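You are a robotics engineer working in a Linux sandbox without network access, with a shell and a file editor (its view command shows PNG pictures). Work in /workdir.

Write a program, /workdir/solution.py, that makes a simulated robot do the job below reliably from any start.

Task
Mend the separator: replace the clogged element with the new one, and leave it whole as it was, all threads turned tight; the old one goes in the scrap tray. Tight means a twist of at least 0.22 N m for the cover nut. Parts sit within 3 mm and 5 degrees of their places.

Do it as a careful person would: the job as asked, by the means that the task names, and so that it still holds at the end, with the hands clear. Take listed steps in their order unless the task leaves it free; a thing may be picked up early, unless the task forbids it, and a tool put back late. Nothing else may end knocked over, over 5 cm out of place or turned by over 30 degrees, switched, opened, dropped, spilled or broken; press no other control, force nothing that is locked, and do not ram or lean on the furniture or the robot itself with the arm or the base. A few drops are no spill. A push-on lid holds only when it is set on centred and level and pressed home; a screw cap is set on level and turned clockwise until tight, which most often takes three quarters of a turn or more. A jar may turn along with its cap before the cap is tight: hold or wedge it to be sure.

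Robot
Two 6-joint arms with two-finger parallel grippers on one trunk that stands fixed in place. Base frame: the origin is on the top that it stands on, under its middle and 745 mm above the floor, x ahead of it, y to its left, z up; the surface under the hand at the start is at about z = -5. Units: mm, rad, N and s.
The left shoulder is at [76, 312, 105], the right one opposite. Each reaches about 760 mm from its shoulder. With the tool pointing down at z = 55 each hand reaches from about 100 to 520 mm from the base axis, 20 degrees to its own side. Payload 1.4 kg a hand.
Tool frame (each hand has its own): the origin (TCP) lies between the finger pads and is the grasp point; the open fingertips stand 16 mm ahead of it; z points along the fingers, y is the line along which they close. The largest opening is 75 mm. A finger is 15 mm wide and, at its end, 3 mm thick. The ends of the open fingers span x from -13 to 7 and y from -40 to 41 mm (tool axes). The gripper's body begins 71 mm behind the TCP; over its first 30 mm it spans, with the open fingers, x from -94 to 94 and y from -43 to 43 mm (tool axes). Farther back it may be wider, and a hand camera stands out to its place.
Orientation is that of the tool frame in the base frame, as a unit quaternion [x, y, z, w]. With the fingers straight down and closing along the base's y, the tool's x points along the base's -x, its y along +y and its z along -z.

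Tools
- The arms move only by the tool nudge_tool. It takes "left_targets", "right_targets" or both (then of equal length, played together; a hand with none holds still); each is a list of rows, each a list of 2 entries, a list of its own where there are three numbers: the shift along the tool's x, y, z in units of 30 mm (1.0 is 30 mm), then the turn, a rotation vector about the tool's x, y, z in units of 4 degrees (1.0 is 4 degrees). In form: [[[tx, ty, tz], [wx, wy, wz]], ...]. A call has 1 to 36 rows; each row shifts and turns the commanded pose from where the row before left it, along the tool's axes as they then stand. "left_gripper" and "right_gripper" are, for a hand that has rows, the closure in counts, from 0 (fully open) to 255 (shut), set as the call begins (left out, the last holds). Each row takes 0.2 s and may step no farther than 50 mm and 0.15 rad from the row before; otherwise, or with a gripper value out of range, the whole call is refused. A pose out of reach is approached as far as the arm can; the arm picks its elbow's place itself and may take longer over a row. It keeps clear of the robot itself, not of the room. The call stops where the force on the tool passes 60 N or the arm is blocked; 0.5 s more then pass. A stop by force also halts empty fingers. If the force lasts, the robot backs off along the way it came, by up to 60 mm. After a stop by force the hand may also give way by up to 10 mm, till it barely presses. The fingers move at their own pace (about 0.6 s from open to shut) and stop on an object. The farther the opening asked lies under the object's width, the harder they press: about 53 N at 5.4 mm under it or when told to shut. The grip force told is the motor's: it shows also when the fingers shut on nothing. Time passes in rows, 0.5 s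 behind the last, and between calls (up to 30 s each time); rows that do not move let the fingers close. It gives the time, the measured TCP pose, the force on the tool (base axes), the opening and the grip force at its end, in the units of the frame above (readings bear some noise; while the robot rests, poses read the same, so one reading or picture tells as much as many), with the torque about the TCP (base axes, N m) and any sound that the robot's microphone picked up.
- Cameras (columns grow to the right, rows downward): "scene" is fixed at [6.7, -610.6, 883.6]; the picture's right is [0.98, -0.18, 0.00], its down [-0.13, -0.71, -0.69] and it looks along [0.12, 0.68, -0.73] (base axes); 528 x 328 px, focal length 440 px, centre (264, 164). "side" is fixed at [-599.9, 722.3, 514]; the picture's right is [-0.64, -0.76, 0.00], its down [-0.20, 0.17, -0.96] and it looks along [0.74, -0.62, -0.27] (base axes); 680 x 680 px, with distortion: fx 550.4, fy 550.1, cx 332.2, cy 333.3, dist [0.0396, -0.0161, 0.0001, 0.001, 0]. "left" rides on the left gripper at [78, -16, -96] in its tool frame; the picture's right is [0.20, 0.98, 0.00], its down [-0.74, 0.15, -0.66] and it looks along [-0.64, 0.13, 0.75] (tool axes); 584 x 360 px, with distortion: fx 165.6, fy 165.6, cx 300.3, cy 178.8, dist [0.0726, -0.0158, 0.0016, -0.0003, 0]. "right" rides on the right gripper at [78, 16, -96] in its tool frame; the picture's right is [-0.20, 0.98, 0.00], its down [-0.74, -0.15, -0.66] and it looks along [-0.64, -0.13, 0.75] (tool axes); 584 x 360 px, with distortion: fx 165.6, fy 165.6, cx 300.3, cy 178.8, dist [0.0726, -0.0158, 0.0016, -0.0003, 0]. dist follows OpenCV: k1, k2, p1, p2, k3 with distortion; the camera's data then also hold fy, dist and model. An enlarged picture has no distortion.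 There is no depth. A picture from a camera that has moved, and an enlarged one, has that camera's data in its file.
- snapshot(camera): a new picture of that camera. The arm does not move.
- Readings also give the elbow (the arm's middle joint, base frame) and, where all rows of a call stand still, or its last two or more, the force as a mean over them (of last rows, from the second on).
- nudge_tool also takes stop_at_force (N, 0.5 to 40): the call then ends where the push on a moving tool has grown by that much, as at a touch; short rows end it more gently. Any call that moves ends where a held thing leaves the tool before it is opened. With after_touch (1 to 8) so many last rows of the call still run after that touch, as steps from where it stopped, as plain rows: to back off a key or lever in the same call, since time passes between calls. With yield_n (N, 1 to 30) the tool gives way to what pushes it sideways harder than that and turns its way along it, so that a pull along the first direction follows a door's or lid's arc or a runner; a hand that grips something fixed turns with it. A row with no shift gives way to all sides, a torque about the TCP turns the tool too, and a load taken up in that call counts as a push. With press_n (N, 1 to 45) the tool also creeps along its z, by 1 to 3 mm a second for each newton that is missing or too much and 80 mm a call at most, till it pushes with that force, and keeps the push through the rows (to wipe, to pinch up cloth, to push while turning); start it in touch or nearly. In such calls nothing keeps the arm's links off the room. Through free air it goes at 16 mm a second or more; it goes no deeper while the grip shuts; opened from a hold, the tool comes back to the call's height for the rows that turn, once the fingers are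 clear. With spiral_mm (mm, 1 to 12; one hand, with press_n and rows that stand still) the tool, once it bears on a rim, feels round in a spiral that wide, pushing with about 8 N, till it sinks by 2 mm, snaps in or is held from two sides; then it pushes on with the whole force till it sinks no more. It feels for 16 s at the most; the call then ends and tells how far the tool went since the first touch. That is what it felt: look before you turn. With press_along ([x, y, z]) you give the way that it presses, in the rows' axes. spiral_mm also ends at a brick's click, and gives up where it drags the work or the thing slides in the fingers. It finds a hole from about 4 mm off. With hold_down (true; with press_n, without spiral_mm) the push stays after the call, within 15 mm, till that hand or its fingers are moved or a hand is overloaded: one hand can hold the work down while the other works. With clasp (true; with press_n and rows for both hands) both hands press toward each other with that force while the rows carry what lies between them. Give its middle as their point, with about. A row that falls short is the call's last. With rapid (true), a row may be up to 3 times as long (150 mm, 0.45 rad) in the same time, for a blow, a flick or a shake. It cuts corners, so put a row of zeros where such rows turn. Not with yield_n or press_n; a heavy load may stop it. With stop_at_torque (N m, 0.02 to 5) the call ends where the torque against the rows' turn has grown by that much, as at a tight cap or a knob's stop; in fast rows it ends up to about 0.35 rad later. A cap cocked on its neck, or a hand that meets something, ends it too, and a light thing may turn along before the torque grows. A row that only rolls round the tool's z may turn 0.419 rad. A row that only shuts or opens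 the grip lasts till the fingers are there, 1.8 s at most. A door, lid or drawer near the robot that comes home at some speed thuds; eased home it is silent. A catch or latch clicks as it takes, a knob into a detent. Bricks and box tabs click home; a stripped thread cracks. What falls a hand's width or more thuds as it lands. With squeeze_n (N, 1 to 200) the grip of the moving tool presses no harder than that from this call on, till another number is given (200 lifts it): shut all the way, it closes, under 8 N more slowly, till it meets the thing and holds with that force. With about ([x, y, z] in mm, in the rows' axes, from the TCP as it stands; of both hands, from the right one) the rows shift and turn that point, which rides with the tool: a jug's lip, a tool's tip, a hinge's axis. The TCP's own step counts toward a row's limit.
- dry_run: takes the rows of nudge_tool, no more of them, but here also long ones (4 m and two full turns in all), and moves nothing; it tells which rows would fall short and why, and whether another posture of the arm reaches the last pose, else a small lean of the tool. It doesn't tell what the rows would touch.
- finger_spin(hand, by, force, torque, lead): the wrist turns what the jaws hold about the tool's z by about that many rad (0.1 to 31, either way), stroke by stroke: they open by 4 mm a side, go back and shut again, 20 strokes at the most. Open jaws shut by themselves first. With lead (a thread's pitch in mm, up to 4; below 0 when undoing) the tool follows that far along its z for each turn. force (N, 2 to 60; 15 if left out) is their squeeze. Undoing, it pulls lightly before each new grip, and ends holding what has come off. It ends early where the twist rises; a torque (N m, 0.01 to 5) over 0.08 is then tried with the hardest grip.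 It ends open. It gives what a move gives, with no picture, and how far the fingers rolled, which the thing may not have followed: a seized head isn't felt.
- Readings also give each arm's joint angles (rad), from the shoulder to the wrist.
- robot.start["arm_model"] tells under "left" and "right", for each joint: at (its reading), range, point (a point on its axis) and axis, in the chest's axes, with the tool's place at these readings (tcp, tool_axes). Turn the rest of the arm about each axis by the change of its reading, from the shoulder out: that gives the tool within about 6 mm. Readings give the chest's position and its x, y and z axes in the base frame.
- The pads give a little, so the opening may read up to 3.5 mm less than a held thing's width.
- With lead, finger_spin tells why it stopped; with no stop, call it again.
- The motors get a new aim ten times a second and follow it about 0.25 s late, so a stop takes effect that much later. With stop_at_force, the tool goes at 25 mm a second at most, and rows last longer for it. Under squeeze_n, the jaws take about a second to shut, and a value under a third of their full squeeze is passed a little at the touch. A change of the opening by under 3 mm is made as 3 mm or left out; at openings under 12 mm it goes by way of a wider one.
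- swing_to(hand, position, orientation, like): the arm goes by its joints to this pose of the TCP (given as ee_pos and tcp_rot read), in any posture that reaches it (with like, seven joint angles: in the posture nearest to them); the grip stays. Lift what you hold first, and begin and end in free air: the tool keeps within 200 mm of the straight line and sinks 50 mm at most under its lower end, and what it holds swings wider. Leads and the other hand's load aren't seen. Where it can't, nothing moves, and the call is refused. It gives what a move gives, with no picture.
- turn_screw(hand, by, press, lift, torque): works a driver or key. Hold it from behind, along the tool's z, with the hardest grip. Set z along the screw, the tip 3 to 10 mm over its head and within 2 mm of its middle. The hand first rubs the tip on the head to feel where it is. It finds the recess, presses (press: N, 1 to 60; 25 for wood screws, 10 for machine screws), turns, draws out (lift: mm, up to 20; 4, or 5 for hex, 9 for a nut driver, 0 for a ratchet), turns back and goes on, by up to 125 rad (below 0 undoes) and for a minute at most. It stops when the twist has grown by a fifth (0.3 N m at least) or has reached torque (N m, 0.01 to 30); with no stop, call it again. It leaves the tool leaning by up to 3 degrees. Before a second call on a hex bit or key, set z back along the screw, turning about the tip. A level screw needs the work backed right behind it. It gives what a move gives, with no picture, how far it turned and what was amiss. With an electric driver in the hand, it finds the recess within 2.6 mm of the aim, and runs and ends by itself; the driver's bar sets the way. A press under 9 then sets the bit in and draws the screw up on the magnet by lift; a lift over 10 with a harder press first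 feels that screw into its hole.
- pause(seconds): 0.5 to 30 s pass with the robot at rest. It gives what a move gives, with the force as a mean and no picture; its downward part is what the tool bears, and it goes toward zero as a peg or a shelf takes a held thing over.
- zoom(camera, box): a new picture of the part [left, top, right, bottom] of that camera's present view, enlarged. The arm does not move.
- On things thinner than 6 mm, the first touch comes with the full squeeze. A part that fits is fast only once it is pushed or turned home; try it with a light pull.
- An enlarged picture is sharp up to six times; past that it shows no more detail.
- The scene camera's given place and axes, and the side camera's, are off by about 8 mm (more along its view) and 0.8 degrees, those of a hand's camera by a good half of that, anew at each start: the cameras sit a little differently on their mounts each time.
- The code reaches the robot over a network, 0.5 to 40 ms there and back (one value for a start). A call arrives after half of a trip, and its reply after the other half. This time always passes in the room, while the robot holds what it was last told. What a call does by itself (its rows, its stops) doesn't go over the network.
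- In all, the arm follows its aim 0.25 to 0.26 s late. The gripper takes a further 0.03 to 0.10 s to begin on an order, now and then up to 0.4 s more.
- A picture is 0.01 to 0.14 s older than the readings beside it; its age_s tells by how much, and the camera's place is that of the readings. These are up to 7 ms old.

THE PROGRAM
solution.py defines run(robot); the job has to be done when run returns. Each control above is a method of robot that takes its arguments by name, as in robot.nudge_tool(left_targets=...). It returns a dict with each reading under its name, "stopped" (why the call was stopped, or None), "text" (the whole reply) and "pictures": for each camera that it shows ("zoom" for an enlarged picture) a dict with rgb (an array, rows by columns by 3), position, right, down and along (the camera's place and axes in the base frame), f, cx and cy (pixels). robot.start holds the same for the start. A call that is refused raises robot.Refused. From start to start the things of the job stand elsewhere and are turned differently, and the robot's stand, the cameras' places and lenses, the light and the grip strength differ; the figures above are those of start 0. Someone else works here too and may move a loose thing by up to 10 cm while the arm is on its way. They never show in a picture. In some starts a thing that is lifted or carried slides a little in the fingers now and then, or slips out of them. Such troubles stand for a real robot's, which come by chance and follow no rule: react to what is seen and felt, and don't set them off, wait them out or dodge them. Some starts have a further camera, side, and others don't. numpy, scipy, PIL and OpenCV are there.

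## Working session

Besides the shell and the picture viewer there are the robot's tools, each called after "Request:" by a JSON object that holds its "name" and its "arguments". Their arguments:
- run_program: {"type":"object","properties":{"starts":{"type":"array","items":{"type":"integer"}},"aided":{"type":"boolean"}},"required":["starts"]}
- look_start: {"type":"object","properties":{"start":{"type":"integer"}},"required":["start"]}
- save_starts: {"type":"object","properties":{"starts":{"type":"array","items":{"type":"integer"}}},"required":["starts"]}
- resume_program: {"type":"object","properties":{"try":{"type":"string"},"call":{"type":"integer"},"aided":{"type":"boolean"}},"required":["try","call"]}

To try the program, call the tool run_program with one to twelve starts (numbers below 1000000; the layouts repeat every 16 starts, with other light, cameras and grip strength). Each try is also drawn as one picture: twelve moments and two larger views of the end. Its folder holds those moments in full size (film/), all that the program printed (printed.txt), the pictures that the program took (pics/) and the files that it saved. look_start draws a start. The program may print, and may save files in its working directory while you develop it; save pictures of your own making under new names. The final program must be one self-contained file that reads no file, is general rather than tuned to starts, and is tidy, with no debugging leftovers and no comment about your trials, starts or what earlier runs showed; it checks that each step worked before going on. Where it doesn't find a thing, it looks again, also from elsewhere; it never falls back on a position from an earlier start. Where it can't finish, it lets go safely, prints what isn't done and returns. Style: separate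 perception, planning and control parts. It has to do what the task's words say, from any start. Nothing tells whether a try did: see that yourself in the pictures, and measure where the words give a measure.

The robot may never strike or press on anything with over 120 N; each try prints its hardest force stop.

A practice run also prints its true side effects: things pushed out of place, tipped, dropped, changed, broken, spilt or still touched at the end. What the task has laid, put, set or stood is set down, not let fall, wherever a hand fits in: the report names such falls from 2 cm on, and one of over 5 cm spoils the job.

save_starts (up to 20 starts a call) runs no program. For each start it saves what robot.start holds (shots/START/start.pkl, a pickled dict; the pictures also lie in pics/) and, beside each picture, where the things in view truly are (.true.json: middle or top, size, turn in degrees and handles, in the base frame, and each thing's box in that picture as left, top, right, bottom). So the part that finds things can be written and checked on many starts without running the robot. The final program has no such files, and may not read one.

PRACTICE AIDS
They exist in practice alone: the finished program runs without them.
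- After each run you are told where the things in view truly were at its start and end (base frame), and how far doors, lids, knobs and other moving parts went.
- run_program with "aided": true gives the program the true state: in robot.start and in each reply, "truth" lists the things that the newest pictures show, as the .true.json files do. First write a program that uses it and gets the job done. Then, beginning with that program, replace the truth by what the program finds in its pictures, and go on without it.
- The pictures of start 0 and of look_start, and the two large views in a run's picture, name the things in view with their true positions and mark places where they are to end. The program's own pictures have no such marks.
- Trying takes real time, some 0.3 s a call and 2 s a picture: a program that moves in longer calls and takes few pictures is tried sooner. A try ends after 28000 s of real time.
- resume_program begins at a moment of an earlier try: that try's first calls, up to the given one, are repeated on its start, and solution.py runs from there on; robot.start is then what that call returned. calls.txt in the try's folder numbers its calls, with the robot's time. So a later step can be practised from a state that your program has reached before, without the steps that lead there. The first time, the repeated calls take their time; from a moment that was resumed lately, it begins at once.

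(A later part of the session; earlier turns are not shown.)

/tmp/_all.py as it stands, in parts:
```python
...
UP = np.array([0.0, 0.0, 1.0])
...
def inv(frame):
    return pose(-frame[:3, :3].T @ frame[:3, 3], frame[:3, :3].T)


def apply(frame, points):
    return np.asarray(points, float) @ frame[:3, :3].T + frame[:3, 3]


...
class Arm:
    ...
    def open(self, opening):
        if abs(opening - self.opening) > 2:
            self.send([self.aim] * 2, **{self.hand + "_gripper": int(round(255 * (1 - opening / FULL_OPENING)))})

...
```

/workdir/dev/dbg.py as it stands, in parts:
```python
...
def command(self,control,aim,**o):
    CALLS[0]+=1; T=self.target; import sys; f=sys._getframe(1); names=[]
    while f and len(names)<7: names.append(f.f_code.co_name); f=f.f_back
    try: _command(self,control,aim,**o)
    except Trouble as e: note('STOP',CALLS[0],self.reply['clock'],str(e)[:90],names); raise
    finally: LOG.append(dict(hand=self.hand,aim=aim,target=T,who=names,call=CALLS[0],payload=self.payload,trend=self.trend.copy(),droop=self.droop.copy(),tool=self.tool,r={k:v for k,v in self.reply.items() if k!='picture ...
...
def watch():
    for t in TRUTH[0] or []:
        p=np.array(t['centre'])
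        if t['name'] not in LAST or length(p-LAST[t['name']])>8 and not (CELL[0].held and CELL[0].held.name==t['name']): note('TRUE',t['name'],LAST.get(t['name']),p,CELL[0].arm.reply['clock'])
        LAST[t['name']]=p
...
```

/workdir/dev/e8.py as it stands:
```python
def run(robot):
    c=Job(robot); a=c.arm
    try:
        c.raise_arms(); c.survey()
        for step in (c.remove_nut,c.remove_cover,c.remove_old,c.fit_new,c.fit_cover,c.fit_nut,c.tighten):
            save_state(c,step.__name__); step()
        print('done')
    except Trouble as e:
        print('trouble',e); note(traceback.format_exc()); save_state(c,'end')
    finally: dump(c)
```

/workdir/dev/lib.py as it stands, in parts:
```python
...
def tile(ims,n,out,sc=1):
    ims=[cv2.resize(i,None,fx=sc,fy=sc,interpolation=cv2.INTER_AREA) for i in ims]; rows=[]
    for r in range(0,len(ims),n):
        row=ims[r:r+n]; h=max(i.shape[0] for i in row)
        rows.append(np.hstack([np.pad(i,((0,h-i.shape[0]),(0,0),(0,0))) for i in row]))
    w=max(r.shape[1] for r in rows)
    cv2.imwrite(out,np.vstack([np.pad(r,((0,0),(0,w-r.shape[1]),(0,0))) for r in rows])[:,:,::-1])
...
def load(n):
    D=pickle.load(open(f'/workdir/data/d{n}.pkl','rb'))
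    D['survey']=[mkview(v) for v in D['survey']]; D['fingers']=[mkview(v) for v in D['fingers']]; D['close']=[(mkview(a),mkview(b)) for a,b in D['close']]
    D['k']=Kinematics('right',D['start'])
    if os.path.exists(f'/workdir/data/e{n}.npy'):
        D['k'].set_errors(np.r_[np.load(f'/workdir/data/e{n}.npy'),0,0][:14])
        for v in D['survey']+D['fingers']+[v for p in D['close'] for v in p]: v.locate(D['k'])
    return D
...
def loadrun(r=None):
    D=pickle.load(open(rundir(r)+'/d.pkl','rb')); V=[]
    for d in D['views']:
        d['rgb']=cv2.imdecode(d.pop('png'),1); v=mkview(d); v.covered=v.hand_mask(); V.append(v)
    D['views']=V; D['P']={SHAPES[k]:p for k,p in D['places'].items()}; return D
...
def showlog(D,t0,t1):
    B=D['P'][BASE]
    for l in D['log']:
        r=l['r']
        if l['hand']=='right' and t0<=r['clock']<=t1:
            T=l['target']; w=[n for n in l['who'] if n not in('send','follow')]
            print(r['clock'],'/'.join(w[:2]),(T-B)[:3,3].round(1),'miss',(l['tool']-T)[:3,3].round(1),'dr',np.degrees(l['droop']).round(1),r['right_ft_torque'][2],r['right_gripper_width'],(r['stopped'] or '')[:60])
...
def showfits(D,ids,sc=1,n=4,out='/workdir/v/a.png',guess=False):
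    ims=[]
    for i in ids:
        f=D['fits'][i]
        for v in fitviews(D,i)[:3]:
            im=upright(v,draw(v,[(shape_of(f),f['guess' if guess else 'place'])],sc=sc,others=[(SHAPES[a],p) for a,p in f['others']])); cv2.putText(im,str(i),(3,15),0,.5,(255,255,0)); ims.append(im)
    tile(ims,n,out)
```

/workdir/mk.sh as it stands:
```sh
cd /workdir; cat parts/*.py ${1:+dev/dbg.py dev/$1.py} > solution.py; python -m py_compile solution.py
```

Request:
{"name": "run_program", "arguments": {"starts": [112,114,115,100,102,104,107,108,110,111], "aided": true}}

```text
start 112: the program crashed; ended at 14 s after 7 calls; force stops 0; side effects: none; picture: runs/020_start112/film.png
truly, at the start (base frame, mm): new element middle [28.0, -112.0, 36.0], turned 161.0 degrees; filter cover middle [127.0, 111.0, 94.0], turned -83.0 degrees; cover nut middle [127.0, 111.0, 164.0], turned -174.0 degrees; clogged element middle [127.0, 111.0, 79.0], turned -83.0 degrees; scrap top [187.0, -123.0, -1.0], turned -83.0 degrees; scrap tray middle [187.0, -123.0, 12.0], turned -83.0 degrees; leaflet middle [394.0, 237.0, 127.0], turned -68.0 degrees; click torque wrench handle middle [783.0, -220.0, 290.0], turned to -0.0 degrees (shut 0.0, open 8.0)
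truly, at the end (base frame, mm): new element middle [28.0, -112.0, 36.0], turned 161.0 degrees; filter cover middle [127.0, 111.0, 94.0], turned -83.0 degrees; cover nut middle [127.0, 111.0, 164.0], turned -174.0 degrees; clogged element middle [127.0, 111.0, 79.0], turned -83.0 degrees; scrap top [187.0, -123.0, -1.0], turned -83.0 degrees; leaflet middle [394.0, 237.0, 127.0], turned -68.0 degrees
truly, parts that move: click torque wrench handle turns from 0 (shut) to 8 (open) degrees: -0 at the start, -0 to -0 on the way, -0 at the end
Traceback (most recent call last):
  File "solution.py", line 1670, in run
    c.raise_arms(); c.survey()
                    ~~~~~~~~^^
  File "solution.py", line 1316, in survey
    calibration.add(arm.look())
                    ~~~~~~~~^^
  File "solution.py", line 1635, in look
    CALLS[0]+=1; v=_look(self,points); v.truth=TRUTH[0]; watch(); v.hand=self.hand; v.log=len(LOG)-1; v.index=len(VIEWS)
                                                         ~~~~~^^
  File "solution.py", line 1658, in watch
    p=np.array(t['centre'])
               ~^^^^^^^^^^
KeyError: 'centre'

start 114: the program crashed; ended at 16 s after 7 calls; force stops 0; side effects: none; picture: runs/020_start114/film.png
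truly, at the start (base frame, mm): new element middle [186.0, -398.0, 35.0], turned 110.0 degrees; filter cover middle [236.0, -196.0, 93.0], turned -47.0 degrees; cover nut middle [236.0, -196.0, 162.0], turned 144.0 degrees; clogged element middle [236.0, -196.0, 78.0], turned -47.0 degrees; scrap top [422.0, -350.0, -2.0], turned -47.0 degrees; scrap tray middle [422.0, -350.0, 12.0], turned -47.0 degrees; leaflet middle [335.0, 66.0, 127.0], turned -39.0 degrees; steel spacer bar middle [800.0, 430.0, 160.0], turned 133.0 degrees
truly, at the end (base frame, mm): new element middle [186.0, -398.0, 35.0], turned 110.0 degrees; filter cover middle [236.0, -196.0, 93.0], turned -47.0 degrees; cover nut middle [236.0, -196.0, 162.0], turned 144.0 degrees; clogged element middle [236.0, -196.0, 78.0], turned -47.0 degrees; scrap top [422.0, -350.0, -2.0], turned -47.0 degrees; scrap tray middle [422.0, -350.0, 12.0], turned -47.0 degrees
truly, parts that move: torque wrench head turns from -1 (shut) to 4 (open) degrees: 0 at the start, 0 to 0 on the way, 0 at the end
Traceback (most recent call last):
  File "solution.py", line 1670, in run
    c.raise_arms(); c.survey()
                    ~~~~~~~~^^
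  File "solution.py", line 1316, in survey
    calibration.add(arm.look())
                    ~~~~~~~~^^
  File "solution.py", line 1635, in look
    CALLS[0]+=1; v=_look(self,points); v.truth=TRUTH[0]; watch(); v.hand=self.hand; v.log=len(LOG)-1; v.index=len(VIEWS)
                                                         ~~~~~^^
  File "solution.py", line 1658, in watch
    p=np.array(t['centre'])
               ~^^^^^^^^^^
KeyError: 'centre'

start 115: the program crashed; ended at 15 s after 7 calls; force stops 0; side effects: none; picture: runs/020_start115/film.png
truly, at the start (base frame, mm): new element middle [51.0, -136.0, 35.0], turned 173.0 degrees; filter cover middle [191.0, 119.0, 93.0], turned -94.0 degrees; cover nut middle [191.0, 119.0, 161.0], turned -94.0 degrees; clogged element middle [191.0, 119.0, 78.0], turned -94.0 degrees; scrap top [204.0, -122.0, -2.0], turned -94.0 degrees; leaflet middle [433.0, 275.0, 127.0], turned -94.0 degrees; scrap tray middle [204.0, -122.0, 12.0], turned -94.0 degrees; click torque wrench handle middle [772.0, -332.0, 289.0], turned to -0.0 degrees (shut 0.0, open 8.0)
truly, at the end (base frame, mm): new element middle [51.0, -136.0, 35.0], turned 173.0 degrees; filter cover middle [191.0, 119.0, 93.0], turned -94.0 degrees; cover nut middle [191.0, 119.0, 161.0], turned -94.0 degrees; clogged element middle [191.0, 119.0, 78.0], turned -94.0 degrees; scrap top [204.0, -122.0, -2.0], turned -94.0 degrees; leaflet middle [433.0, 275.0, 127.0], turned -94.0 degrees
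truly, parts that move: click torque wrench handle turns from 0 (shut) to 8 (open) degrees: -0 at the start, -0 to -0 on the way, -0 at the end; torque wrench head turns from -1 (shut) to 4 (open) degrees: 0 at the start, 0 to 0 on the way, 0 at the end
Traceback (most recent call last):
  File "solution.py", line 1670, in run
    c.raise_arms(); c.survey()
                    ~~~~~~~~^^
  File "solution.py", line 1316, in survey
    calibration.add(arm.look())
                    ~~~~~~~~^^
  File "solution.py", line 1635, in look
    CALLS[0]+=1; v=_look(self,points); v.truth=TRUTH[0]; watch(); v.hand=self.hand; v.log=len(LOG)-1; v.index=len(VIEWS)
                                                         ~~~~~^^
  File "solution.py", line 1658, in watch
    p=np.array(t['centre'])
               ~^^^^^^^^^^
KeyError: 'centre'

start 100: the program crashed; ended at 16 s after 7 calls; force stops 0; side effects: none; picture: runs/020_start100/film.png
truly, at the start (base frame, mm): new element middle [63.0, -80.0, 38.0], turned -96.0 degrees; filter cover middle [182.0, 98.0, 96.0], turned -94.0 degrees; cover nut middle [182.0, 98.0, 165.0], turned -171.0 degrees; clogged element middle [182.0, 98.0, 81.0], turned -94.0 degrees; scrap top [193.0, -143.0, 1.0], turned -94.0 degrees; leaflet middle [489.0, 79.0, 129.0], turned -89.0 degrees; scrap tray middle [193.0, -143.0, 14.0], turned -94.0 degrees
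truly, at the end (base frame, mm): new element middle [63.0, -80.0, 38.0], turned -96.0 degrees; filter cover middle [182.0, 98.0, 96.0], turned -94.0 degrees; cover nut middle [182.0, 98.0, 165.0], turned -171.0 degrees; clogged element middle [182.0, 98.0, 81.0], turned -94.0 degrees; scrap top [193.0, -143.0, 1.0], turned -94.0 degrees; click torque wrench handle middle [758.0, -358.0, 292.0], turned to -0.0 degrees (shut 0.0, open 8.0)
truly, parts that move: click torque wrench handle turns from 0 (shut) to 8 (open) degrees: -0 at the start, -0 to -0 on the way, -0 at the end
Traceback (most recent call last):
  File "solution.py", line 1670, in run
    c.raise_arms(); c.survey()
                    ~~~~~~~~^^
  File "solution.py", line 1316, in survey
    calibration.add(arm.look())
                    ~~~~~~~~^^
  File "solution.py", line 1635, in look
    CALLS[0]+=1; v=_look(self,points); v.truth=TRUTH[0]; watch(); v.hand=self.hand; v.log=len(LOG)-1; v.index=len(VIEWS)
                                                         ~~~~~^^
  File "solution.py", line 1658, in watch
    p=np.array(t['centre'])
               ~^^^^^^^^^^
KeyError: 'centre'

start 102: the program crashed; ended at 15 s after 7 calls; force stops 0; side effects: none; picture: runs/020_start102/film.png
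truly, at the start (base frame, mm): new element middle [63.0, -140.0, 37.0], turned 92.0 degrees; filter cover middle [142.0, 41.0, 95.0], turned -79.0 degrees; cover nut middle [142.0, 41.0, 164.0], turned 17.0 degrees; clogged element middle [142.0, 41.0, 80.0], turned -79.0 degrees; scrap top [217.0, -189.0, 0.0], turned -79.0 degrees; scrap tray middle [217.0, -189.0, 14.0], turned -79.0 degrees; leaflet middle [388.0, 128.0, 129.0], turned -73.0 degrees
truly, at the end (base frame, mm): new element middle [63.0, -140.0, 37.0], turned 92.0 degrees; filter cover middle [142.0, 41.0, 95.0], turned -79.0 degrees; cover nut middle [142.0, 41.0, 164.0], turned 17.0 degrees; clogged element middle [142.0, 41.0, 80.0], turned -79.0 degrees; scrap top [217.0, -189.0, 0.0], turned -79.0 degrees
truly, parts that move: click torque wrench handle turns from 0 (shut) to 8 (open) degrees: -0 at the start, -0 to -0 on the way, -0 at the end
Traceback (most recent call last):
  File "solution.py", line 1670, in run
    c.raise_arms(); c.survey()
                    ~~~~~~~~^^
  File "solution.py", line 1316, in survey
    calibration.add(arm.look())
                    ~~~~~~~~^^
  File "solution.py", line 1635, in look
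    CALLS[0]+=1; v=_look(self,points); v.truth=TRUTH[0]; watch(); v.hand=self.hand; v.log=len(LOG)-1; v.index=len(VIEWS)
                                                         ~~~~~^^
  File "solution.py", line 1658, in watch
    p=np.array(t['centre'])
               ~^^^^^^^^^^
KeyError: 'centre'

start 104: the program crashed; ended at 15 s after 7 calls; force stops 0; side effects: none; picture: runs/020_start104/film.png
truly, at the start (base frame, mm): new element middle [46.0, -148.0, 37.0], turned 124.0 degrees; filter cover middle [178.0, -41.0, 95.0], turned -78.0 degrees; cover nut middle [178.0, -41.0, 165.0], turned 56.0 degrees; clogged element middle [178.0, -41.0, 80.0], turned -78.0 degrees; scrap top [255.0, -270.0, 0.0], turned -78.0 degrees; scrap tray middle [255.0, -270.0, 14.0], turned -78.0 degrees; leaflet middle [452.0, 132.0, 129.0], turned -70.0 degrees
truly, at the end (base frame, mm): new element middle [46.0, -148.0, 37.0], turned 124.0 degrees; filter cover middle [178.0, -41.0, 95.0], turned -78.0 degrees; cover nut middle [178.0, -41.0, 165.0], turned 56.0 degrees; clogged element middle [178.0, -41.0, 80.0], turned -78.0 degrees; scrap top [255.0, -270.0, 0.0], turned -78.0 degrees; scrap tray middle [255.0, -270.0, 14.0], turned -78.0 degrees
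truly, parts that move: click torque wrench handle turns from 0 (shut) to 8 (open) degrees: -0 at the start, -0 to -0 on the way, -0 at the end
Traceback (most recent call last):
  File "solution.py", line 1670, in run
    c.raise_arms(); c.survey()
                    ~~~~~~~~^^
  File "solution.py", line 1316, in survey
    calibration.add(arm.look())
                    ~~~~~~~~^^
  File "solution.py", line 1635, in look
    CALLS[0]+=1; v=_look(self,points); v.truth=TRUTH[0]; watch(); v.hand=self.hand; v.log=len(LOG)-1; v.index=len(VIEWS)
                                                         ~~~~~^^
  File "solution.py", line 1658, in watch
    p=np.array(t['centre'])
               ~^^^^^^^^^^
KeyError: 'centre'

start 107: the program crashed; ended at 16 s after 7 calls; force stops 0; side effects: none; picture: runs/020_start107/film.png
truly, at the start (base frame, mm): new element middle [239.0, -359.0, 32.0], turned 144.0 degrees; filter cover middle [204.0, -165.0, 90.0], turned -50.0 degrees; cover nut middle [204.0, -165.0, 158.0], turned -50.0 degrees; clogged element middle [204.0, -165.0, 75.0], turned -50.0 degrees; scrap top [381.0, -330.0, -5.0], turned -50.0 degrees; scrap tray middle [381.0, -330.0, 9.0], turned -50.0 degrees; leaflet middle [380.0, 2.0, 124.0], turned -54.0 degrees
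truly, at the end (base frame, mm): new element middle [239.0, -359.0, 32.0], turned 144.0 degrees; filter cover middle [204.0, -165.0, 90.0], turned -50.0 degrees; cover nut middle [204.0, -165.0, 158.0], turned -50.0 degrees; clogged element middle [204.0, -165.0, 75.0], turned -50.0 degrees; scrap top [381.0, -330.0, -5.0], turned -50.0 degrees; scrap tray middle [381.0, -330.0, 9.0], turned -50.0 degrees
truly, parts that move: torque wrench head turns from -1 (shut) to 4 (open) degrees: 0 at the start, 0 to 0 on the way, 0 at the end
Traceback (most recent call last):
  File "solution.py", line 1670, in run
    c.raise_arms(); c.survey()
                    ~~~~~~~~^^
  File "solution.py", line 1316, in survey
    calibration.add(arm.look())
                    ~~~~~~~~^^
  File "solution.py", line 1635, in look
    CALLS[0]+=1; v=_look(self,points); v.truth=TRUTH[0]; watch(); v.hand=self.hand; v.log=len(LOG)-1; v.index=len(VIEWS)
                                                         ~~~~~^^
  File "solution.py", line 1658, in watch
    p=np.array(t['centre'])
               ~^^^^^^^^^^
KeyError: 'centre'

start 108: the program crashed; ended at 16 s after 7 calls; force stops 0; side effects: none; picture: runs/020_start108/film.png
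truly, at the start (base frame, mm): new element middle [-1.0, -112.0, 37.0], turned 100.0 degrees; filter cover middle [196.0, 76.0, 95.0], turned -98.0 degrees; cover nut middle [196.0, 76.0, 166.0], turned -120.0 degrees; clogged element middle [196.0, 76.0, 80.0], turned -98.0 degrees; scrap top [194.0, -166.0, 0.0], turned -98.0 degrees; leaflet middle [468.0, 61.0, 128.0], turned -107.0 degrees; scrap tray middle [194.0, -166.0, 13.0], turned -98.0 degrees; click torque wrench handle middle [746.0, -413.0, 291.0], turned to -0.0 degrees (shut 0.0, open 8.0); torque wrench head middle [779.0, -168.0, 291.0], turned to 0.0 degrees (shut -1.0, open 4.0)
truly, at the end (base frame, mm): new element middle [-1.0, -112.0, 37.0], turned 100.0 degrees; filter cover middle [196.0, 76.0, 95.0], turned -98.0 degrees; cover nut middle [196.0, 76.0, 166.0], turned -120.0 degrees; clogged element middle [196.0, 76.0, 80.0], turned -98.0 degrees; scrap top [194.0, -166.0, 0.0], turned -98.0 degrees; click torque wrench handle middle [746.0, -413.0, 291.0], turned to -0.0 degrees (shut 0.0, open 8.0)
truly, parts that move: click torque wrench handle turns from 0 (shut) to 8 (open) degrees: -0 at the start, -0 to -0 on the way, -0 at the end; torque wrench head turns from -1 (shut) to 4 (open) degrees: 0 at the start, 0 to 0 on the way, 0 at the end
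Traceback (most recent call last):
  File "solution.py", line 1670, in run
    c.raise_arms(); c.survey()
                    ~~~~~~~~^^
  File "solution.py", line 1316, in survey
    calibration.add(arm.look())
                    ~~~~~~~~^^
  File "solution.py", line 1635, in look
    CALLS[0]+=1; v=_look(self,points); v.truth=TRUTH[0]; watch(); v.hand=self.hand; v.log=len(LOG)-1; v.index=len(VIEWS)
                                                         ~~~~~^^
  File "solution.py", line 1658, in watch
    p=np.array(t['centre'])
               ~^^^^^^^^^^
KeyError: 'centre'

start 110: the program crashed; ended at 15 s after 7 calls; force stops 0; side effects: none; picture: runs/020_start110/film.png
truly, at the start (base frame, mm): new element middle [94.0, -60.0, 35.0], turned -64.0 degrees; filter cover middle [189.0, 184.0, 93.0], turned -88.0 degrees; cover nut middle [189.0, 184.0, 162.0], turned 2.0 degrees; clogged element middle [189.0, 184.0, 78.0], turned -88.0 degrees; scrap top [227.0, -55.0, -2.0], turned -88.0 degrees; leaflet middle [428.0, 388.0, 127.0], turned -76.0 degrees; scrap tray middle [227.0, -55.0, 12.0], turned -88.0 degrees
truly, at the end (base frame, mm): new element middle [94.0, -60.0, 35.0], turned -64.0 degrees; filter cover middle [189.0, 184.0, 93.0], turned -88.0 degrees; cover nut middle [189.0, 184.0, 162.0], turned 2.0 degrees; clogged element middle [189.0, 184.0, 78.0], turned -88.0 degrees; scrap top [227.0, -55.0, -2.0], turned -88.0 degrees; leaflet middle [428.0, 388.0, 127.0], turned -76.0 degrees
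truly, parts that move: click torque wrench handle turns from 0 (shut) to 8 (open) degrees: -0 at the start, -0 to -0 on the way, -0 at the end
Traceback (most recent call last):
  File "solution.py", line 1670, in run
    c.raise_arms(); c.survey()
                    ~~~~~~~~^^
  File "solution.py", line 1316, in survey
    calibration.add(arm.look())
                    ~~~~~~~~^^
  File "solution.py", line 1635, in look
    CALLS[0]+=1; v=_look(self,points); v.truth=TRUTH[0]; watch(); v.hand=self.hand; v.log=len(LOG)-1; v.index=len(VIEWS)
                                                         ~~~~~^^
  File "solution.py", line 1658, in watch
    p=np.array(t['centre'])
               ~^^^^^^^^^^
KeyError: 'centre'

start 111: the program crashed; ended at 15 s after 7 calls; force stops 0; side effects: none; picture: runs/020_start111/film.png
truly, at the start (base frame, mm): new element middle [65.0, -135.0, 32.0], turned 126.0 degrees; filter cover middle [180.0, -66.0, 90.0], turned -89.0 degrees; cover nut middle [180.0, -66.0, 158.0], turned -89.0 degrees; clogged element middle [180.0, -66.0, 75.0], turned -89.0 degrees; scrap top [214.0, -306.0, -5.0], turned -89.0 degrees; scrap tray middle [214.0, -306.0, 8.0], turned -89.0 degrees; leaflet middle [383.0, 168.0, 123.0], turned -92.0 degrees; torque wrench head middle [793.0, -219.0, 286.0], turned to 0.0 degrees (shut -1.0, open 4.0)
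truly, at the end (base frame, mm): new element middle [65.0, -135.0, 32.0], turned 126.0 degrees; filter cover middle [180.0, -66.0, 90.0], turned -89.0 degrees; cover nut middle [180.0, -66.0, 158.0], turned -89.0 degrees; clogged element middle [180.0, -66.0, 75.0], turned -89.0 degrees; scrap top [214.0, -306.0, -5.0], turned -89.0 degrees; scrap tray middle [214.0, -306.0, 8.0], turned -89.0 degrees
truly, parts that move: torque wrench head turns from -1 (shut) to 4 (open) degrees: 0 at the start, 0 to 0 on the way, 0 at the end; click torque wrench handle turns from 0 (shut) to 8 (open) degrees: -0 at the start, -0 to -0 on the way, -0 at the end
Traceback (most recent call last):
  File "solution.py", line 1670, in run
    c.raise_arms(); c.survey()
                    ~~~~~~~~^^
  File "solution.py", line 1316, in survey
    calibration.add(arm.look())
                    ~~~~~~~~^^
  File "solution.py", line 1635, in look
    CALLS[0]+=1; v=_look(self,points); v.truth=TRUTH[0]; watch(); v.hand=self.hand; v.log=len(LOG)-1; v.index=len(VIEWS)
                                                         ~~~~~^^
  File "solution.py", line 1658, in watch
    p=np.array(t['centre'])
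               ~^^^^^^^^^^
KeyError: 'centre'
```

```bash
cd /workdir && sed -i "s/    for t in TRUTH\[0\] or \[\]:/    for t in [t for t in TRUTH[0] or [] if t['name'] in SHAPES and 'centre' in t]:/" dev/dbg.py && sed -i "s/except Trouble as e:$/except Exception as e:/" dev/e8.py && sh mk.sh e8 && grep -n "for t in" dev/dbg.py && python -c "
import json;print(json.load(open('/workdir/shots/0/pics/000_scene.true.json'))['things'][:2])"; rm -rf runs/020*
```

```text
37:    for t in [t for t in TRUTH[0] or [] if t['name'] in SHAPES and 'centre' in t]:
[{'name': 'new element', 'centre': [28.0, -112.0, 36.0], 'size': [58.0, 57.0, 82.0], 'yaw': 161.0, 'tilt': 0, 'foot_top_z': [-5.0, 77.0], 'box': [221, 245, 248, 287]}, {'name': 'filter cover', 'centre': [127.0, 111.0, 94.0], 'size': [84.0, 84.0, 112.0], 'yaw': -83.0, 'tilt': 0, 'foot_top_z': [38.0, 150.0], 'box': [245, 153, 279, 197]}]
```

Request:
{"name": "run_program", "arguments": {"starts": [112,114,115,100,102,104,107,108,110,111], "aided": true}}

```text
start 112: the program ran to its end; ended at 543 s after 377 calls; force stops 0; side effects: none; picture: runs/021_start112/film.png
truly, at the start (base frame, mm): new element middle [28.0, -112.0, 36.0], turned 161.0 degrees; filter cover middle [127.0, 111.0, 94.0], turned -83.0 degrees; cover nut middle [127.0, 111.0, 164.0], turned -174.0 degrees; clogged element middle [127.0, 111.0, 79.0], turned -83.0 degrees; scrap top [187.0, -123.0, -1.0], turned -83.0 degrees; scrap tray middle [187.0, -123.0, 12.0], turned -83.0 degrees; leaflet middle [394.0, 237.0, 127.0], turned -68.0 degrees; click torque wrench handle middle [783.0, -220.0, 290.0], turned to -0.0 degrees (shut 0.0, open 8.0)
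truly, at the end (base frame, mm): new element middle [127.0, 112.0, 79.0], turned -173.0 degrees; filter cover middle [292.0, 65.0, 51.0], turned -111.0 degrees; cover nut middle [407.0, -77.0, 7.0], turned -129.0 degrees; clogged element middle [190.0, -118.0, 40.0], turned -146.0 degrees; scrap top [187.0, -123.0, -1.0], turned -83.0 degrees; leaflet middle [394.0, 237.0, 127.0], turned -68.0 degrees; scrap tray middle [187.0, -123.0, 12.0], turned -83.0 degrees
truly, parts that move: click torque wrench handle turns from 0 (shut) to 8 (open) degrees: -0 at the start, -0 to -0 on the way, -0 at the end; torque wrench head turns from -1 (shut) to 4 (open) degrees: 0 at the start, 0 to 0 on the way, 0 at the end
trouble stopped in row 1 (right hand): the held thing left the tool; the commanded pose is now the measured one

start 114: the program ran to its end; ended at 499 s after 311 calls; force stops 0; side effects: none; picture: runs/021_start114/film.png
truly, at the start (base frame, mm): new element middle [186.0, -398.0, 35.0], turned 110.0 degrees; filter cover middle [236.0, -196.0, 93.0], turned -47.0 degrees; cover nut middle [236.0, -196.0, 162.0], turned 144.0 degrees; clogged element middle [236.0, -196.0, 78.0], turned -47.0 degrees; scrap top [422.0, -350.0, -2.0], turned -47.0 degrees; scrap tray middle [422.0, -350.0, 12.0], turned -47.0 degrees; leaflet middle [335.0, 66.0, 127.0], turned -39.0 degrees; steel spacer bar middle [800.0, 430.0, 160.0], turned 133.0 degrees
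truly, at the end (base frame, mm): new element middle [164.0, -343.0, 35.0], turned 111.0 degrees; filter cover middle [496.0, -207.0, 50.0], turned -45.0 degrees; cover nut middle [148.0, -21.0, 6.0], turned -22.0 degrees; clogged element middle [423.0, -351.0, 39.0], turned -12.0 degrees; scrap top [422.0, -350.0, -2.0], turned -47.0 degrees; scrap tray middle [422.0, -350.0, 12.0], turned -47.0 degrees
truly, parts that move: torque wrench head turns from -1 (shut) to 4 (open) degrees: 0 at the start, 0 to 0 on the way, 0 at the end
trouble the new element is not where it should be

start 115: the program ran to its end; ended at 583 s after 389 calls; force stops 0; side effects: none; picture: runs/021_start115/film.png
truly, at the start (base frame, mm): new element middle [51.0, -136.0, 35.0], turned 173.0 degrees; filter cover middle [191.0, 119.0, 93.0], turned -94.0 degrees; cover nut middle [191.0, 119.0, 161.0], turned -94.0 degrees; clogged element middle [191.0, 119.0, 78.0], turned -94.0 degrees; scrap top [204.0, -122.0, -2.0], turned -94.0 degrees; leaflet middle [433.0, 275.0, 127.0], turned -94.0 degrees; scrap tray middle [204.0, -122.0, 12.0], turned -94.0 degrees; click torque wrench handle middle [772.0, -332.0, 289.0], turned to -0.0 degrees (shut 0.0, open 8.0)
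truly, at the end (base frame, mm): new element middle [191.0, 119.0, 78.0], turned -169.0 degrees; filter cover middle [264.0, -357.0, 36.0], turned 34.0 degrees; cover nut middle [373.0, -66.0, 6.0], turned -31.0 degrees; clogged element middle [208.0, -118.0, 39.0], turned -111.0 degrees; scrap top [204.0, -122.0, -2.0], turned -94.0 degrees; scrap tray middle [204.0, -122.0, 12.0], turned -94.0 degrees; leaflet middle [433.0, 275.0, 127.0], turned -94.0 degrees
truly, parts that move: click torque wrench handle turns from 0 (shut) to 8 (open) degrees: -0 at the start, -0 to -0 on the way, -0 at the end; torque wrench head turns from -1 (shut) to 4 (open) degrees: 0 at the start, 0 to 0 on the way, 0 at the end
trouble stopped in row 5 (right hand): the held thing left the tool; the commanded pose is now the measured one

start 100: the program ran to its end; ended at 889 s after 583 calls; force stops 0; side effects: none; picture: runs/021_start100/film.png
truly, at the start (base frame, mm): new element middle [63.0, -80.0, 38.0], turned -96.0 degrees; filter cover middle [182.0, 98.0, 96.0], turned -94.0 degrees; cover nut middle [182.0, 98.0, 165.0], turned -171.0 degrees; clogged element middle [182.0, 98.0, 81.0], turned -94.0 degrees; scrap top [193.0, -143.0, 1.0], turned -94.0 degrees; leaflet middle [489.0, 79.0, 129.0], turned -89.0 degrees; scrap tray middle [193.0, -143.0, 14.0], turned -94.0 degrees
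truly, at the end (base frame, mm): new element middle [182.0, 98.0, 81.0], turned -150.0 degrees; filter cover middle [182.0, 98.0, 96.0], turned -81.0 degrees; cover nut middle [182.0, 98.0, 164.0], turned -164.0 degrees; clogged element middle [195.0, -140.0, 42.0], turned -151.0 degrees; scrap top [193.0, -143.0, 1.0], turned -94.0 degrees; scrap tray middle [193.0, -143.0, 14.0], turned -94.0 degrees; leaflet middle [489.0, 79.0, 129.0], turned -89.0 degrees
truly, parts that move: click torque wrench handle turns from 0 (shut) to 8 (open) degrees: -0 at the start, -0 to -0 on the way, -0 at the end; torque wrench head turns from -1 (shut) to 4 (open) degrees: 0 at the start, 0 to 0 on the way, 0 at the end
done

start 102: the program ran to its end; ended at 927 s after 644 calls; force stops 0; side effects: none; picture: runs/021_start102/film.png
truly, at the start (base frame, mm): new element middle [63.0, -140.0, 37.0], turned 92.0 degrees; filter cover middle [142.0, 41.0, 95.0], turned -79.0 degrees; cover nut middle [142.0, 41.0, 164.0], turned 17.0 degrees; clogged element middle [142.0, 41.0, 80.0], turned -79.0 degrees; scrap top [217.0, -189.0, 0.0], turned -79.0 degrees; scrap tray middle [217.0, -189.0, 14.0], turned -79.0 degrees; leaflet middle [388.0, 128.0, 129.0], turned -73.0 degrees
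truly, at the end (base frame, mm): new element middle [142.0, 40.0, 80.0], turned 119.0 degrees; filter cover middle [143.0, 42.0, 95.0], turned -91.0 degrees; cover nut middle [142.0, 41.0, 163.0], turned -55.0 degrees; clogged element middle [219.0, -186.0, 41.0], turned -70.0 degrees; scrap top [219.0, -187.0, 0.0], turned -79.0 degrees; leaflet middle [388.0, 128.0, 129.0], turned -73.0 degrees; scrap tray middle [219.0, -187.0, 14.0], turned -79.0 degrees
truly, parts that move: click torque wrench handle turns from 0 (shut) to 8 (open) degrees: -0 at the start, -0 to -0 on the way, -0 at the end; torque wrench head turns from -1 (shut) to 4 (open) degrees: 0 at the start, 0 to 0 on the way, 0 at the end
done

start 104: the program ran to its end; ended at 492 s after 318 calls; force stops 0; side effects: ff element is still touched; picture: runs/021_start104/film.png
truly, at the start (base frame, mm): new element middle [46.0, -148.0, 37.0], turned 124.0 degrees; filter cover middle [178.0, -41.0, 95.0], turned -78.0 degrees; cover nut middle [178.0, -41.0, 165.0], turned 56.0 degrees; clogged element middle [178.0, -41.0, 80.0], turned -78.0 degrees; scrap top [255.0, -270.0, 0.0], turned -78.0 degrees; scrap tray middle [255.0, -270.0, 14.0], turned -78.0 degrees; leaflet middle [452.0, 132.0, 129.0], turned -70.0 degrees
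truly, at the end (base frame, mm): new element middle [177.0, -41.0, 164.0], turned 133.0 degrees; filter cover middle [210.0, 179.0, 52.0], turned -74.0 degrees; cover nut middle [329.0, -66.0, 8.0], turned 15.0 degrees; clogged element middle [259.0, -269.0, 41.0], turned -167.0 degrees; scrap top [256.0, -270.0, 0.0], turned -78.0 degrees; scrap tray middle [256.0, -270.0, 14.0], turned -78.0 degrees; leaflet middle [452.0, 132.0, 129.0], turned -70.0 degrees
truly, parts that move: click torque wrench handle turns from 0 (shut) to 8 (open) degrees: -0 at the start, -0 to -0 on the way, -0 at the end; torque wrench head turns from -1 (shut) to 4 (open) degrees: 0 at the start, 0 to 0 on the way, 0 at the end
trouble the new element does not go home

start 107: the program ran to its end; ended at 962 s after 627 calls; force stops 0; side effects: none; picture: runs/021_start107/film.png
truly, at the start (base frame, mm): new element middle [239.0, -359.0, 32.0], turned 144.0 degrees; filter cover middle [204.0, -165.0, 90.0], turned -50.0 degrees; cover nut middle [204.0, -165.0, 158.0], turned -50.0 degrees; clogged element middle [204.0, -165.0, 75.0], turned -50.0 degrees; scrap top [381.0, -330.0, -5.0], turned -50.0 degrees; scrap tray middle [381.0, -330.0, 9.0], turned -50.0 degrees; leaflet middle [380.0, 2.0, 124.0], turned -54.0 degrees
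truly, at the end (base frame, mm): new element middle [204.0, -165.0, 75.0], turned 117.0 degrees; filter cover middle [205.0, -164.0, 90.0], turned -62.0 degrees; cover nut middle [204.0, -165.0, 158.0], turned -58.0 degrees; clogged element middle [386.0, -328.0, 36.0], turned -4.0 degrees; scrap top [381.0, -330.0, -5.0], turned -50.0 degrees; leaflet middle [380.0, 2.0, 124.0], turned -54.0 degrees; scrap tray middle [381.0, -330.0, 9.0], turned -50.0 degrees
truly, parts that move: torque wrench head turns from -1 (shut) to 4 (open) degrees: 0 at the start, 0 to 0 on the way, 0 at the end
done

start 108: the program ran to its end; ended at 464 s after 330 calls; force stops 0; side effects: ff element is still touched; picture: runs/021_start108/film.png
truly, at the start (base frame, mm): new element middle [-1.0, -112.0, 37.0], turned 100.0 degrees; filter cover middle [196.0, 76.0, 95.0], turned -98.0 degrees; cover nut middle [196.0, 76.0, 166.0], turned -120.0 degrees; clogged element middle [196.0, 76.0, 80.0], turned -98.0 degrees; scrap top [194.0, -166.0, 0.0], turned -98.0 degrees; leaflet middle [468.0, 61.0, 128.0], turned -107.0 degrees; scrap tray middle [194.0, -166.0, 13.0], turned -98.0 degrees; click torque wrench handle middle [746.0, -413.0, 291.0], turned to -0.0 degrees (shut 0.0, open 8.0); torque wrench head middle [779.0, -168.0, 291.0], turned to 0.0 degrees (shut -1.0, open 4.0)
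truly, at the end (base frame, mm): new element middle [196.0, 75.0, 80.0], turned 92.0 degrees; filter cover middle [219.0, 243.0, 52.0], turned -117.0 degrees; cover nut middle [378.0, -249.0, 8.0], turned -103.0 degrees; clogged element middle [196.0, -163.0, 41.0], turned -161.0 degrees; scrap top [194.0, -166.0, 0.0], turned -98.0 degrees; scrap tray middle [194.0, -166.0, 13.0], turned -98.0 degrees; leaflet middle [468.0, 61.0, 128.0], turned -107.0 degrees
truly, parts that move: click torque wrench handle turns from 0 (shut) to 8 (open) degrees: -0 at the start, -0 to -0 on the way, -0 at the end; torque wrench head turns from -1 (shut) to 4 (open) degrees: 0 at the start, 0 to 0 on the way, 0 at the end
trouble the new element does not go home

start 110: the program ran to its end; ended at 563 s after 351 calls; force stops 0; side effects: none; picture: runs/021_start110/film.png
truly, at the start (base frame, mm): new element middle [94.0, -60.0, 35.0], turned -64.0 degrees; filter cover middle [189.0, 184.0, 93.0], turned -88.0 degrees; cover nut middle [189.0, 184.0, 162.0], turned 2.0 degrees; clogged element middle [189.0, 184.0, 78.0], turned -88.0 degrees; scrap top [227.0, -55.0, -2.0], turned -88.0 degrees; leaflet middle [428.0, 388.0, 127.0], turned -76.0 degrees; scrap tray middle [227.0, -55.0, 12.0], turned -88.0 degrees
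truly, at the end (base frame, mm): new element middle [21.0, -102.0, 35.0], turned -63.0 degrees; filter cover middle [363.0, -253.0, 50.0], turned -159.0 degrees; cover nut middle [425.0, 49.0, 6.0], turned -95.0 degrees; clogged element middle [227.0, -52.0, 39.0], turned -107.0 degrees; scrap top [227.0, -55.0, -2.0], turned -88.0 degrees; scrap tray middle [227.0, -55.0, 12.0], turned -88.0 degrees; leaflet middle [428.0, 388.0, 127.0], turned -76.0 degrees
truly, parts that move: click torque wrench handle turns from 0 (shut) to 8 (open) degrees: -0 at the start, -0 to -0 on the way, -0 at the end; torque wrench head turns from -1 (shut) to 4 (open) degrees: 0 at the start, 0 to 0 on the way, 0 at the end
trouble the new element is not where it should be

start 111: the program ran to its end; ended at 883 s after 595 calls; force stops 0; side effects: none; picture: runs/021_start111/film.png
truly, at the start (base frame, mm): new element middle [65.0, -135.0, 32.0], turned 126.0 degrees; filter cover middle [180.0, -66.0, 90.0], turned -89.0 degrees; cover nut middle [180.0, -66.0, 158.0], turned -89.0 degrees; clogged element middle [180.0, -66.0, 75.0], turned -89.0 degrees; scrap top [214.0, -306.0, -5.0], turned -89.0 degrees; scrap tray middle [214.0, -306.0, 8.0], turned -89.0 degrees; leaflet middle [383.0, 168.0, 123.0], turned -92.0 degrees; torque wrench head middle [793.0, -219.0, 286.0], turned to 0.0 degrees (shut -1.0, open 4.0)
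truly, at the end (base frame, mm): new element middle [180.0, -66.0, 75.0], turned 136.0 degrees; filter cover middle [180.0, -67.0, 90.0], turned -77.0 degrees; cover nut middle [180.0, -66.0, 161.0], turned 47.0 degrees; clogged element middle [218.0, -306.0, 36.0], turned 161.0 degrees; scrap top [214.0, -306.0, -5.0], turned -89.0 degrees; scrap tray middle [214.0, -306.0, 8.0], turned -89.0 degrees; leaflet middle [383.0, 168.0, 123.0], turned -92.0 degrees
truly, parts that move: torque wrench head turns from -1 (shut) to 4 (open) degrees: 0 at the start, 0 to 0 on the way, 0 at the end; click torque wrench handle turns from 0 (shut) to 8 (open) degrees: -0 at the start, -0 to -0 on the way, -0 at the end
done
```

```bash
cd /workdir; awk 'NR%12==0' /tmp/mem.log | cut -c1-70; grep -H rss runs/021*/note.txt; for s in 112 115; do echo == $s; grep -A14 "STATE fit_cover" runs/021_start$s/note.txt | cut -c1-220; done; for s in 114 110; do echo == $s;  grep -E "TRUE new|STATE" runs/021_start$s/note.txt; done
```

```text
04:40:37 Mem: 3984 808 3025 13 374 3175 0.28 0.62 0.63 2/157 4369
04:42:38 Mem: 3984 1657 2144 13 406 2326 8.08 3.06 1.50 11/179 4479
04:44:38 Mem: 3984 2100 1698 13 410 1884 8.89 5.01 2.41 14/178 4552
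04:46:39 Mem: 3984 2248 1568 13 393 1736 3.88 5.09 2.80 2/178 4625
04:48:39 Mem: 3984 2242 1599 13 369 1742 0.90 3.56 2.51 1/179 4698
04:50:39 Mem: 3984 1329 2417 13 467 2655 0.99 2.78 2.35 2/157 4808
04:52:40 Mem: 3984 1109 2711 13 393 2875 0.49 1.98 2.11 2/150 4916
04:54:40 Mem: 3984 1116 2788 13 308 2867 0.06 1.32 1.85 1/148 4988
04:56:40 Mem: 3984 561 3384 13 268 3423 0.10 0.91 1.63 1/134 5086
runs/021_start100/note.txt:rss 354 cpu 77.37915347
runs/021_start102/note.txt:rss 356 cpu 76.869825268
runs/021_start104/note.txt:rss 357 cpu 68.553538863
runs/021_start107/note.txt:rss 356 cpu 80.529213892
runs/021_start108/note.txt:rss 354 cpu 65.090885212
runs/021_start110/note.txt:rss 357 cpu 65.653375735
runs/021_start111/note.txt:rss 353 cpu 76.830444807
runs/021_start112/note.txt:rss 354 cpu 67.993426221
runs/021_start114/note.txt:rss 356 cpu 63.995234713
runs/021_start115/note.txt:rss 357 cpu 69.955962371
== 112
STATE fit_cover call 313 525.0
65 filter  r [156.4 -58.5  -0. ] [0. 0.] d [-0.3 -5.4  0.6] s0.48 60.4 531.5
66 filter  r [155.4 -58.2  -0.1] [0. 0.] d [-0.9  0.3 -0.1] s0.50 60.4 534.2
STOP 328 542.8 stopped in row 1 (right hand): the held thing left the tool; the commanded pose is now the ['send', 'follow', 'glide', 'lift', 'take', 'fit_cover', 'run']
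Traceback (most recent call last):
  File "solution.py", line 1672, in run
    save_state(c,step.__name__); step()
                                 ~~~~^^
  File "solution.py", line 1611, in fit_cover
    self.take(COVER, pose(self.scene.on_stud(SEAT)))
    ~~~~~~~~~^^^^^^^^^^^^^^^^^^^^^^^^^^^^^^^^^^^^^^^
  File "solution.py", line 1405, in take
    self.lift(source.rise)
    ~~~~~~~~~^^^^^^^^^^^^^
  File "solution.py", line 1433, in lift
== 115
STATE fit_cover call 313 553.6
65 filter  r [  28.4 -461.4    1.7] [0. 0.] d [0.2 0.5 1. ] s0.58 59.9 566.8
66 filter  r [  31.4 -464.5    0.1] [0. 0.] d [ 2.9 -3.1 -1.6] s0.50 59.9 570.3
67 filter  r [  35.2 -471.    38.7] [-1.1  2.1] d [ 3.1 -5.6  1.1] s0.55 33.7 579.9
STOP 334 582.9 stopped in row 5 (right hand): the held thing left the tool; the commanded pose is now the ['send', 'follow', 'sweep', 'travel', 'go', 'carry', 'mount']
Traceback (most recent call last):
  File "solution.py", line 1672, in run
    save_state(c,step.__name__); step()
                                 ~~~~^^
  File "solution.py", line 1612, in fit_cover
    self.mount([ELEMENT_TOP, 76], SEAT)
    ~~~~~~~~~~^^^^^^^^^^^^^^^^^^^^^^^^^
  File "solution.py", line 1483, in mount
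    self.carry(pose(scene.on_stud(seat)))
    ~~~~~~~~~~^^^^^^^^^^^^^^^^^^^^^^^^^^^
== 114
TRUE new element None [ 186. -398.   35.] 15.5
STATE remove_nut call 56 153.4
STATE remove_cover call 173 399.5
STATE remove_old call 218 445.4
STATE fit_new call 265 491.3
TRUE new element [ 186. -398.   35.] [ 164. -343.   35.] 499.3
STATE end call 268 499.3
== 110
TRUE new element None [ 94. -60.  35.] 15.2
STATE remove_nut call 57 149.4
STATE remove_cover call 225 464.5
STATE remove_old call 271 511.1
STATE fit_new call 316 556.4
TRUE new element [ 94. -60.  35.] [  21. -102.   35.] 562.6
STATE end call 319 562.6
```

```bash
cd /workdir/dev && cat > t31.py <<'E'
from lib import *
ims=[]
for r,t0,t1 in (('021_start112',531,545),('021_start115',566,585)):
    D=loadrun(r); showlog(D,t0,t1)
    for i,f in enumerate(D['fits']):
        if f['shape']=='filter cover':
            v=D['views'][f['views'][0]]; t=[t for t in v.truth if t['name']=='filter cover']
            print(i,f['place'][:3,3],t and (t[0]['centre'],t[0]['tilt']),'inhand neck',apply(inv(v.tool)@f['place'],111*UP),'%.2f'%f['score'])
    n=len(D['fits']); showfits(D,range(65,n),out=f'/workdir/v/{r[-1]}.png'); ims.append(cv2.imread(f'/workdir/v/{r[-1]}.png')[:,:,::-1])
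tile(ims,1,'/workdir/v/a.png')
E
python t31.py
```

```text
531.5 sweep/travel [154.1 -55.7 150. ] miss [-0.7 -4.  -6.2] dr [-0.1  0.1  0.3  0.5  0.4 -0.3] 0.03 60.4 
532.8 line/settle [153.8 -61.1 124.5] miss [-0.7 -3.9 -3.3] dr [-0.1  0.1  0.3  0.5  0.4 -0.3] -0.01 60.4 
533.5 settle/take [153.8 -61.1 124.5] miss [-0.1 -2.6 -3.9] dr [-0.2  0.3 -0.   0.4  0.1 -0.3] 0.03 60.4 
534.2 settle/take [153.8 -61.1 124.5] miss [ 0.1 -0.  -1.6] dr [-0.2  0.2 -0.2  0.3  0.  -0.2] 0.04 60.4 
535.0 line/settle [152.9 -60.8 114.4] miss [-0.4 -0.2 -1.6] dr [-0.2  0.2 -0.2  0.3  0.  -0.2] 0.02 60.4 
535.7 settle/take [152.9 -60.8 114.4] miss [-0.  -0.3 -1.1] dr [-0.2  0.1 -0.1  0.1 -0.1 -0.3] -0.03 60.4 
536.5 settle/take [152.9 -60.8 114.4] miss [ 0.  -0.3 -2.1] dr [-0.2  0.  -0.1  0.  -0.1 -0.3] 0.04 60.4 
537.2 settle/take [152.9 -60.8 114.4] miss [ 0.1 -1.  -2.2] dr [-0.2 -0.1 -0.3  0.3 -0.  -0.2] 0.03 60.4 
537.9 settle/take [152.9 -60.8 114.4] miss [-0.6 -0.2 -0.8] dr [-0.2 -0.1 -0.5  0.4 -0.1 -0.3] 0.13 60.4 
540.4 shut/take [152.9 -60.8 114.4] miss [-0.7 -0.4 -0.5] dr [-0.2 -0.1 -0.5  0.4 -0.1 -0.3] 0.04 35.0 
542.8 glide/lift [152.9 -60.8 118.4] miss [ 4.8  7.5 16.8] dr [0. 0. 0. 0. 0. 0.] 0.02 0.0 stopped in row 1 (right hand): the held thing left the tool;
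39 [114.89 108.68  39.97] ([127.0, 111.0, 94.0], 0) inhand neck [27.12  0.47 23.91] 0.51
41 [114.97 108.84  39.43] ([127.0, 111.0, 94.0], 0) inhand neck [ 8.05  0.82 11.51] 0.49
43 [114.26 107.53 188.67] ([127.0, 110.0, 243.0], 0) inhand neck [1.22 0.02 4.4 ] 0.53
44 [272.42  57.32  38.32] ([283.0, 58.0, 93.0], 2) inhand neck [ 0.48 -0.08  5.08] 0.46
45 [271.63  55.77  -4.27] ([282.0, 55.0, 51.0], 0) inhand neck [19.08 -1.87 28.37] 0.37
65 [271.37  50.38  -3.71] ([282.0, 55.0, 51.0], 0) inhand neck [25.61 -1.17 21.44] 0.48
66 [270.42  50.69  -3.79] ([282.0, 55.0, 51.0], 0) inhand neck [8.62 1.11 9.27] 0.50
566.8 sweep/travel [  26.4 -459.4  151.8] miss [-12.   -5.1  -4.7] dr [-0.1  0.4  0.3  3.   0.2  0. ] -0.12 59.9 
568.1 line/settle [  26.6 -458.9  126.8] miss [-10.7  -4.5  -3.3] dr [-0.1  0.4  0.3  3.   0.2  0. ] 0.04 59.9 
568.8 settle/take [  26.6 -458.9  126.8] miss [-6.6 -2.8 -2.5] dr [-0.1  0.2  0.2  1.4  0.  -0.3] -0.06 59.9 
569.5 settle/take [  26.6 -458.9  126.8] miss [-3.4 -1.6 -1.3] dr [-0.1  0.2  0.1  0.6 -0.1 -0.3] 0.02 59.9 
570.3 settle/take [  26.6 -458.9  126.8] miss [-1.  -0.8 -1.1] dr [ 0.   0.4 -0.1  0.3 -0.1  0.1] -0.03 59.9 
571.3 line/settle [  29.6 -462.1  115.2] miss [-1.3  0.2 -0.2] dr [ 0.   0.4 -0.1  0.3 -0.1  0.1] 0.02 59.9 
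572.1 settle/take [  29.6 -462.1  115.2] miss [-1.4 -0.7  0.3] dr [-0.1  0.3  0.   0.  -0.1  0. ] -0.03 59.9 
572.8 settle/take [  29.6 -462.1  115.2] miss [ 0.1  0.  -0.3] dr [ 0.1  0.4  0.  -0.1  0.   0.2] 0.01 59.9 
575.3 shut/take [  29.6 -462.1  115.2] miss [ 0.3  0.5 -0.7] dr [ 0.1  0.4  0.  -0.1  0.   0.2] -0.03 33.7 
576.1 glide/lift [  29.5 -462.1  119.1] miss [ 1.4 -1.7  2.7] dr [-0.   0.4 -0.  -0.   0.   0.1] -0.05 33.7 
576.8 glide/lift [  29.5 -462.1  123.1] miss [ 0.1 -0.4 -0.1] dr [ 0.2  0.4  0.2  0.1 -0.1  0.3] -0.09 33.7 
577.6 glide/lift [  29.5 -462.1  127.1] miss [-0.5 -0.9 -0.1] dr [ 0.2  0.2  0.2 -0.1 -0.3 -0.1] -0.09 33.7 
578.4 glide/lift [  29.5 -462.1  135.1] miss [ 1.   0.9 -0.9] dr [ 0.2  0.5  0.1  0.1 -0.4  0.1] 0.08 33.7 
579.1 glide/lift [  29.5 -462.1  143.1] miss [-0.3 -0.1 -0. ] dr [ 0.2  0.4 -0.   0.3 -0.3  0.3] 0.12 33.7 
579.9 glide/lift [  29.5 -462.1  151.1] miss [ 1.1 -0.2  0.9] dr [ 0.1  0.3  0.   0.1 -0.4  0.1] -0.09 33.7 
582.9 sweep/travel [ -17.9 -119.6  467.6] miss [  66.2 -318.4 -291.3] dr [0. 0. 0. 0. 0. 0.] 0.02 0.0 stopped in row 5 (right hand): the held thing left the tool;
39 [203.29 120.02  32.32] ([191.0, 119.0, 93.0], 0) inhand neck [24.96 -1.34 28.58] 0.55
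41 [203.14 119.85  32.85] ([191.0, 119.0, 93.0], 0) inhand neck [ 6.47 -1.58 10.42] 0.47
43 [203.05 117.38 176.92] ([190.0, 116.0, 238.0], 1) inhand neck [ 4.82 -0.48  8.59] 0.54
44 [ 230.3  -344.35   23.99] ([220.0, -340.0, 83.0], 3) inhand neck [ 8.07 -0.49 10.2 ] 0.62
45 [ 231.21 -342.31   -9.78] ([222.0, -340.0, 50.0], 0) inhand neck [32.63 -0.14 33.11] 0.52
65 [ 231.42 -341.86   -8.78] ([222.0, -340.0, 50.0], 0) inhand neck [20.55 14.94 27.43] 0.58
66 [ 234.34 -344.98  -10.39] ([222.0, -340.0, 50.0], 0) inhand neck [ 5.54  1.58 15.57] 0.50
67 [ 238.14 -351.5    28.28] ([224.0, -340.0, 88.0], 0) inhand neck [-1.91 -0.94  5.81] 0.55
```

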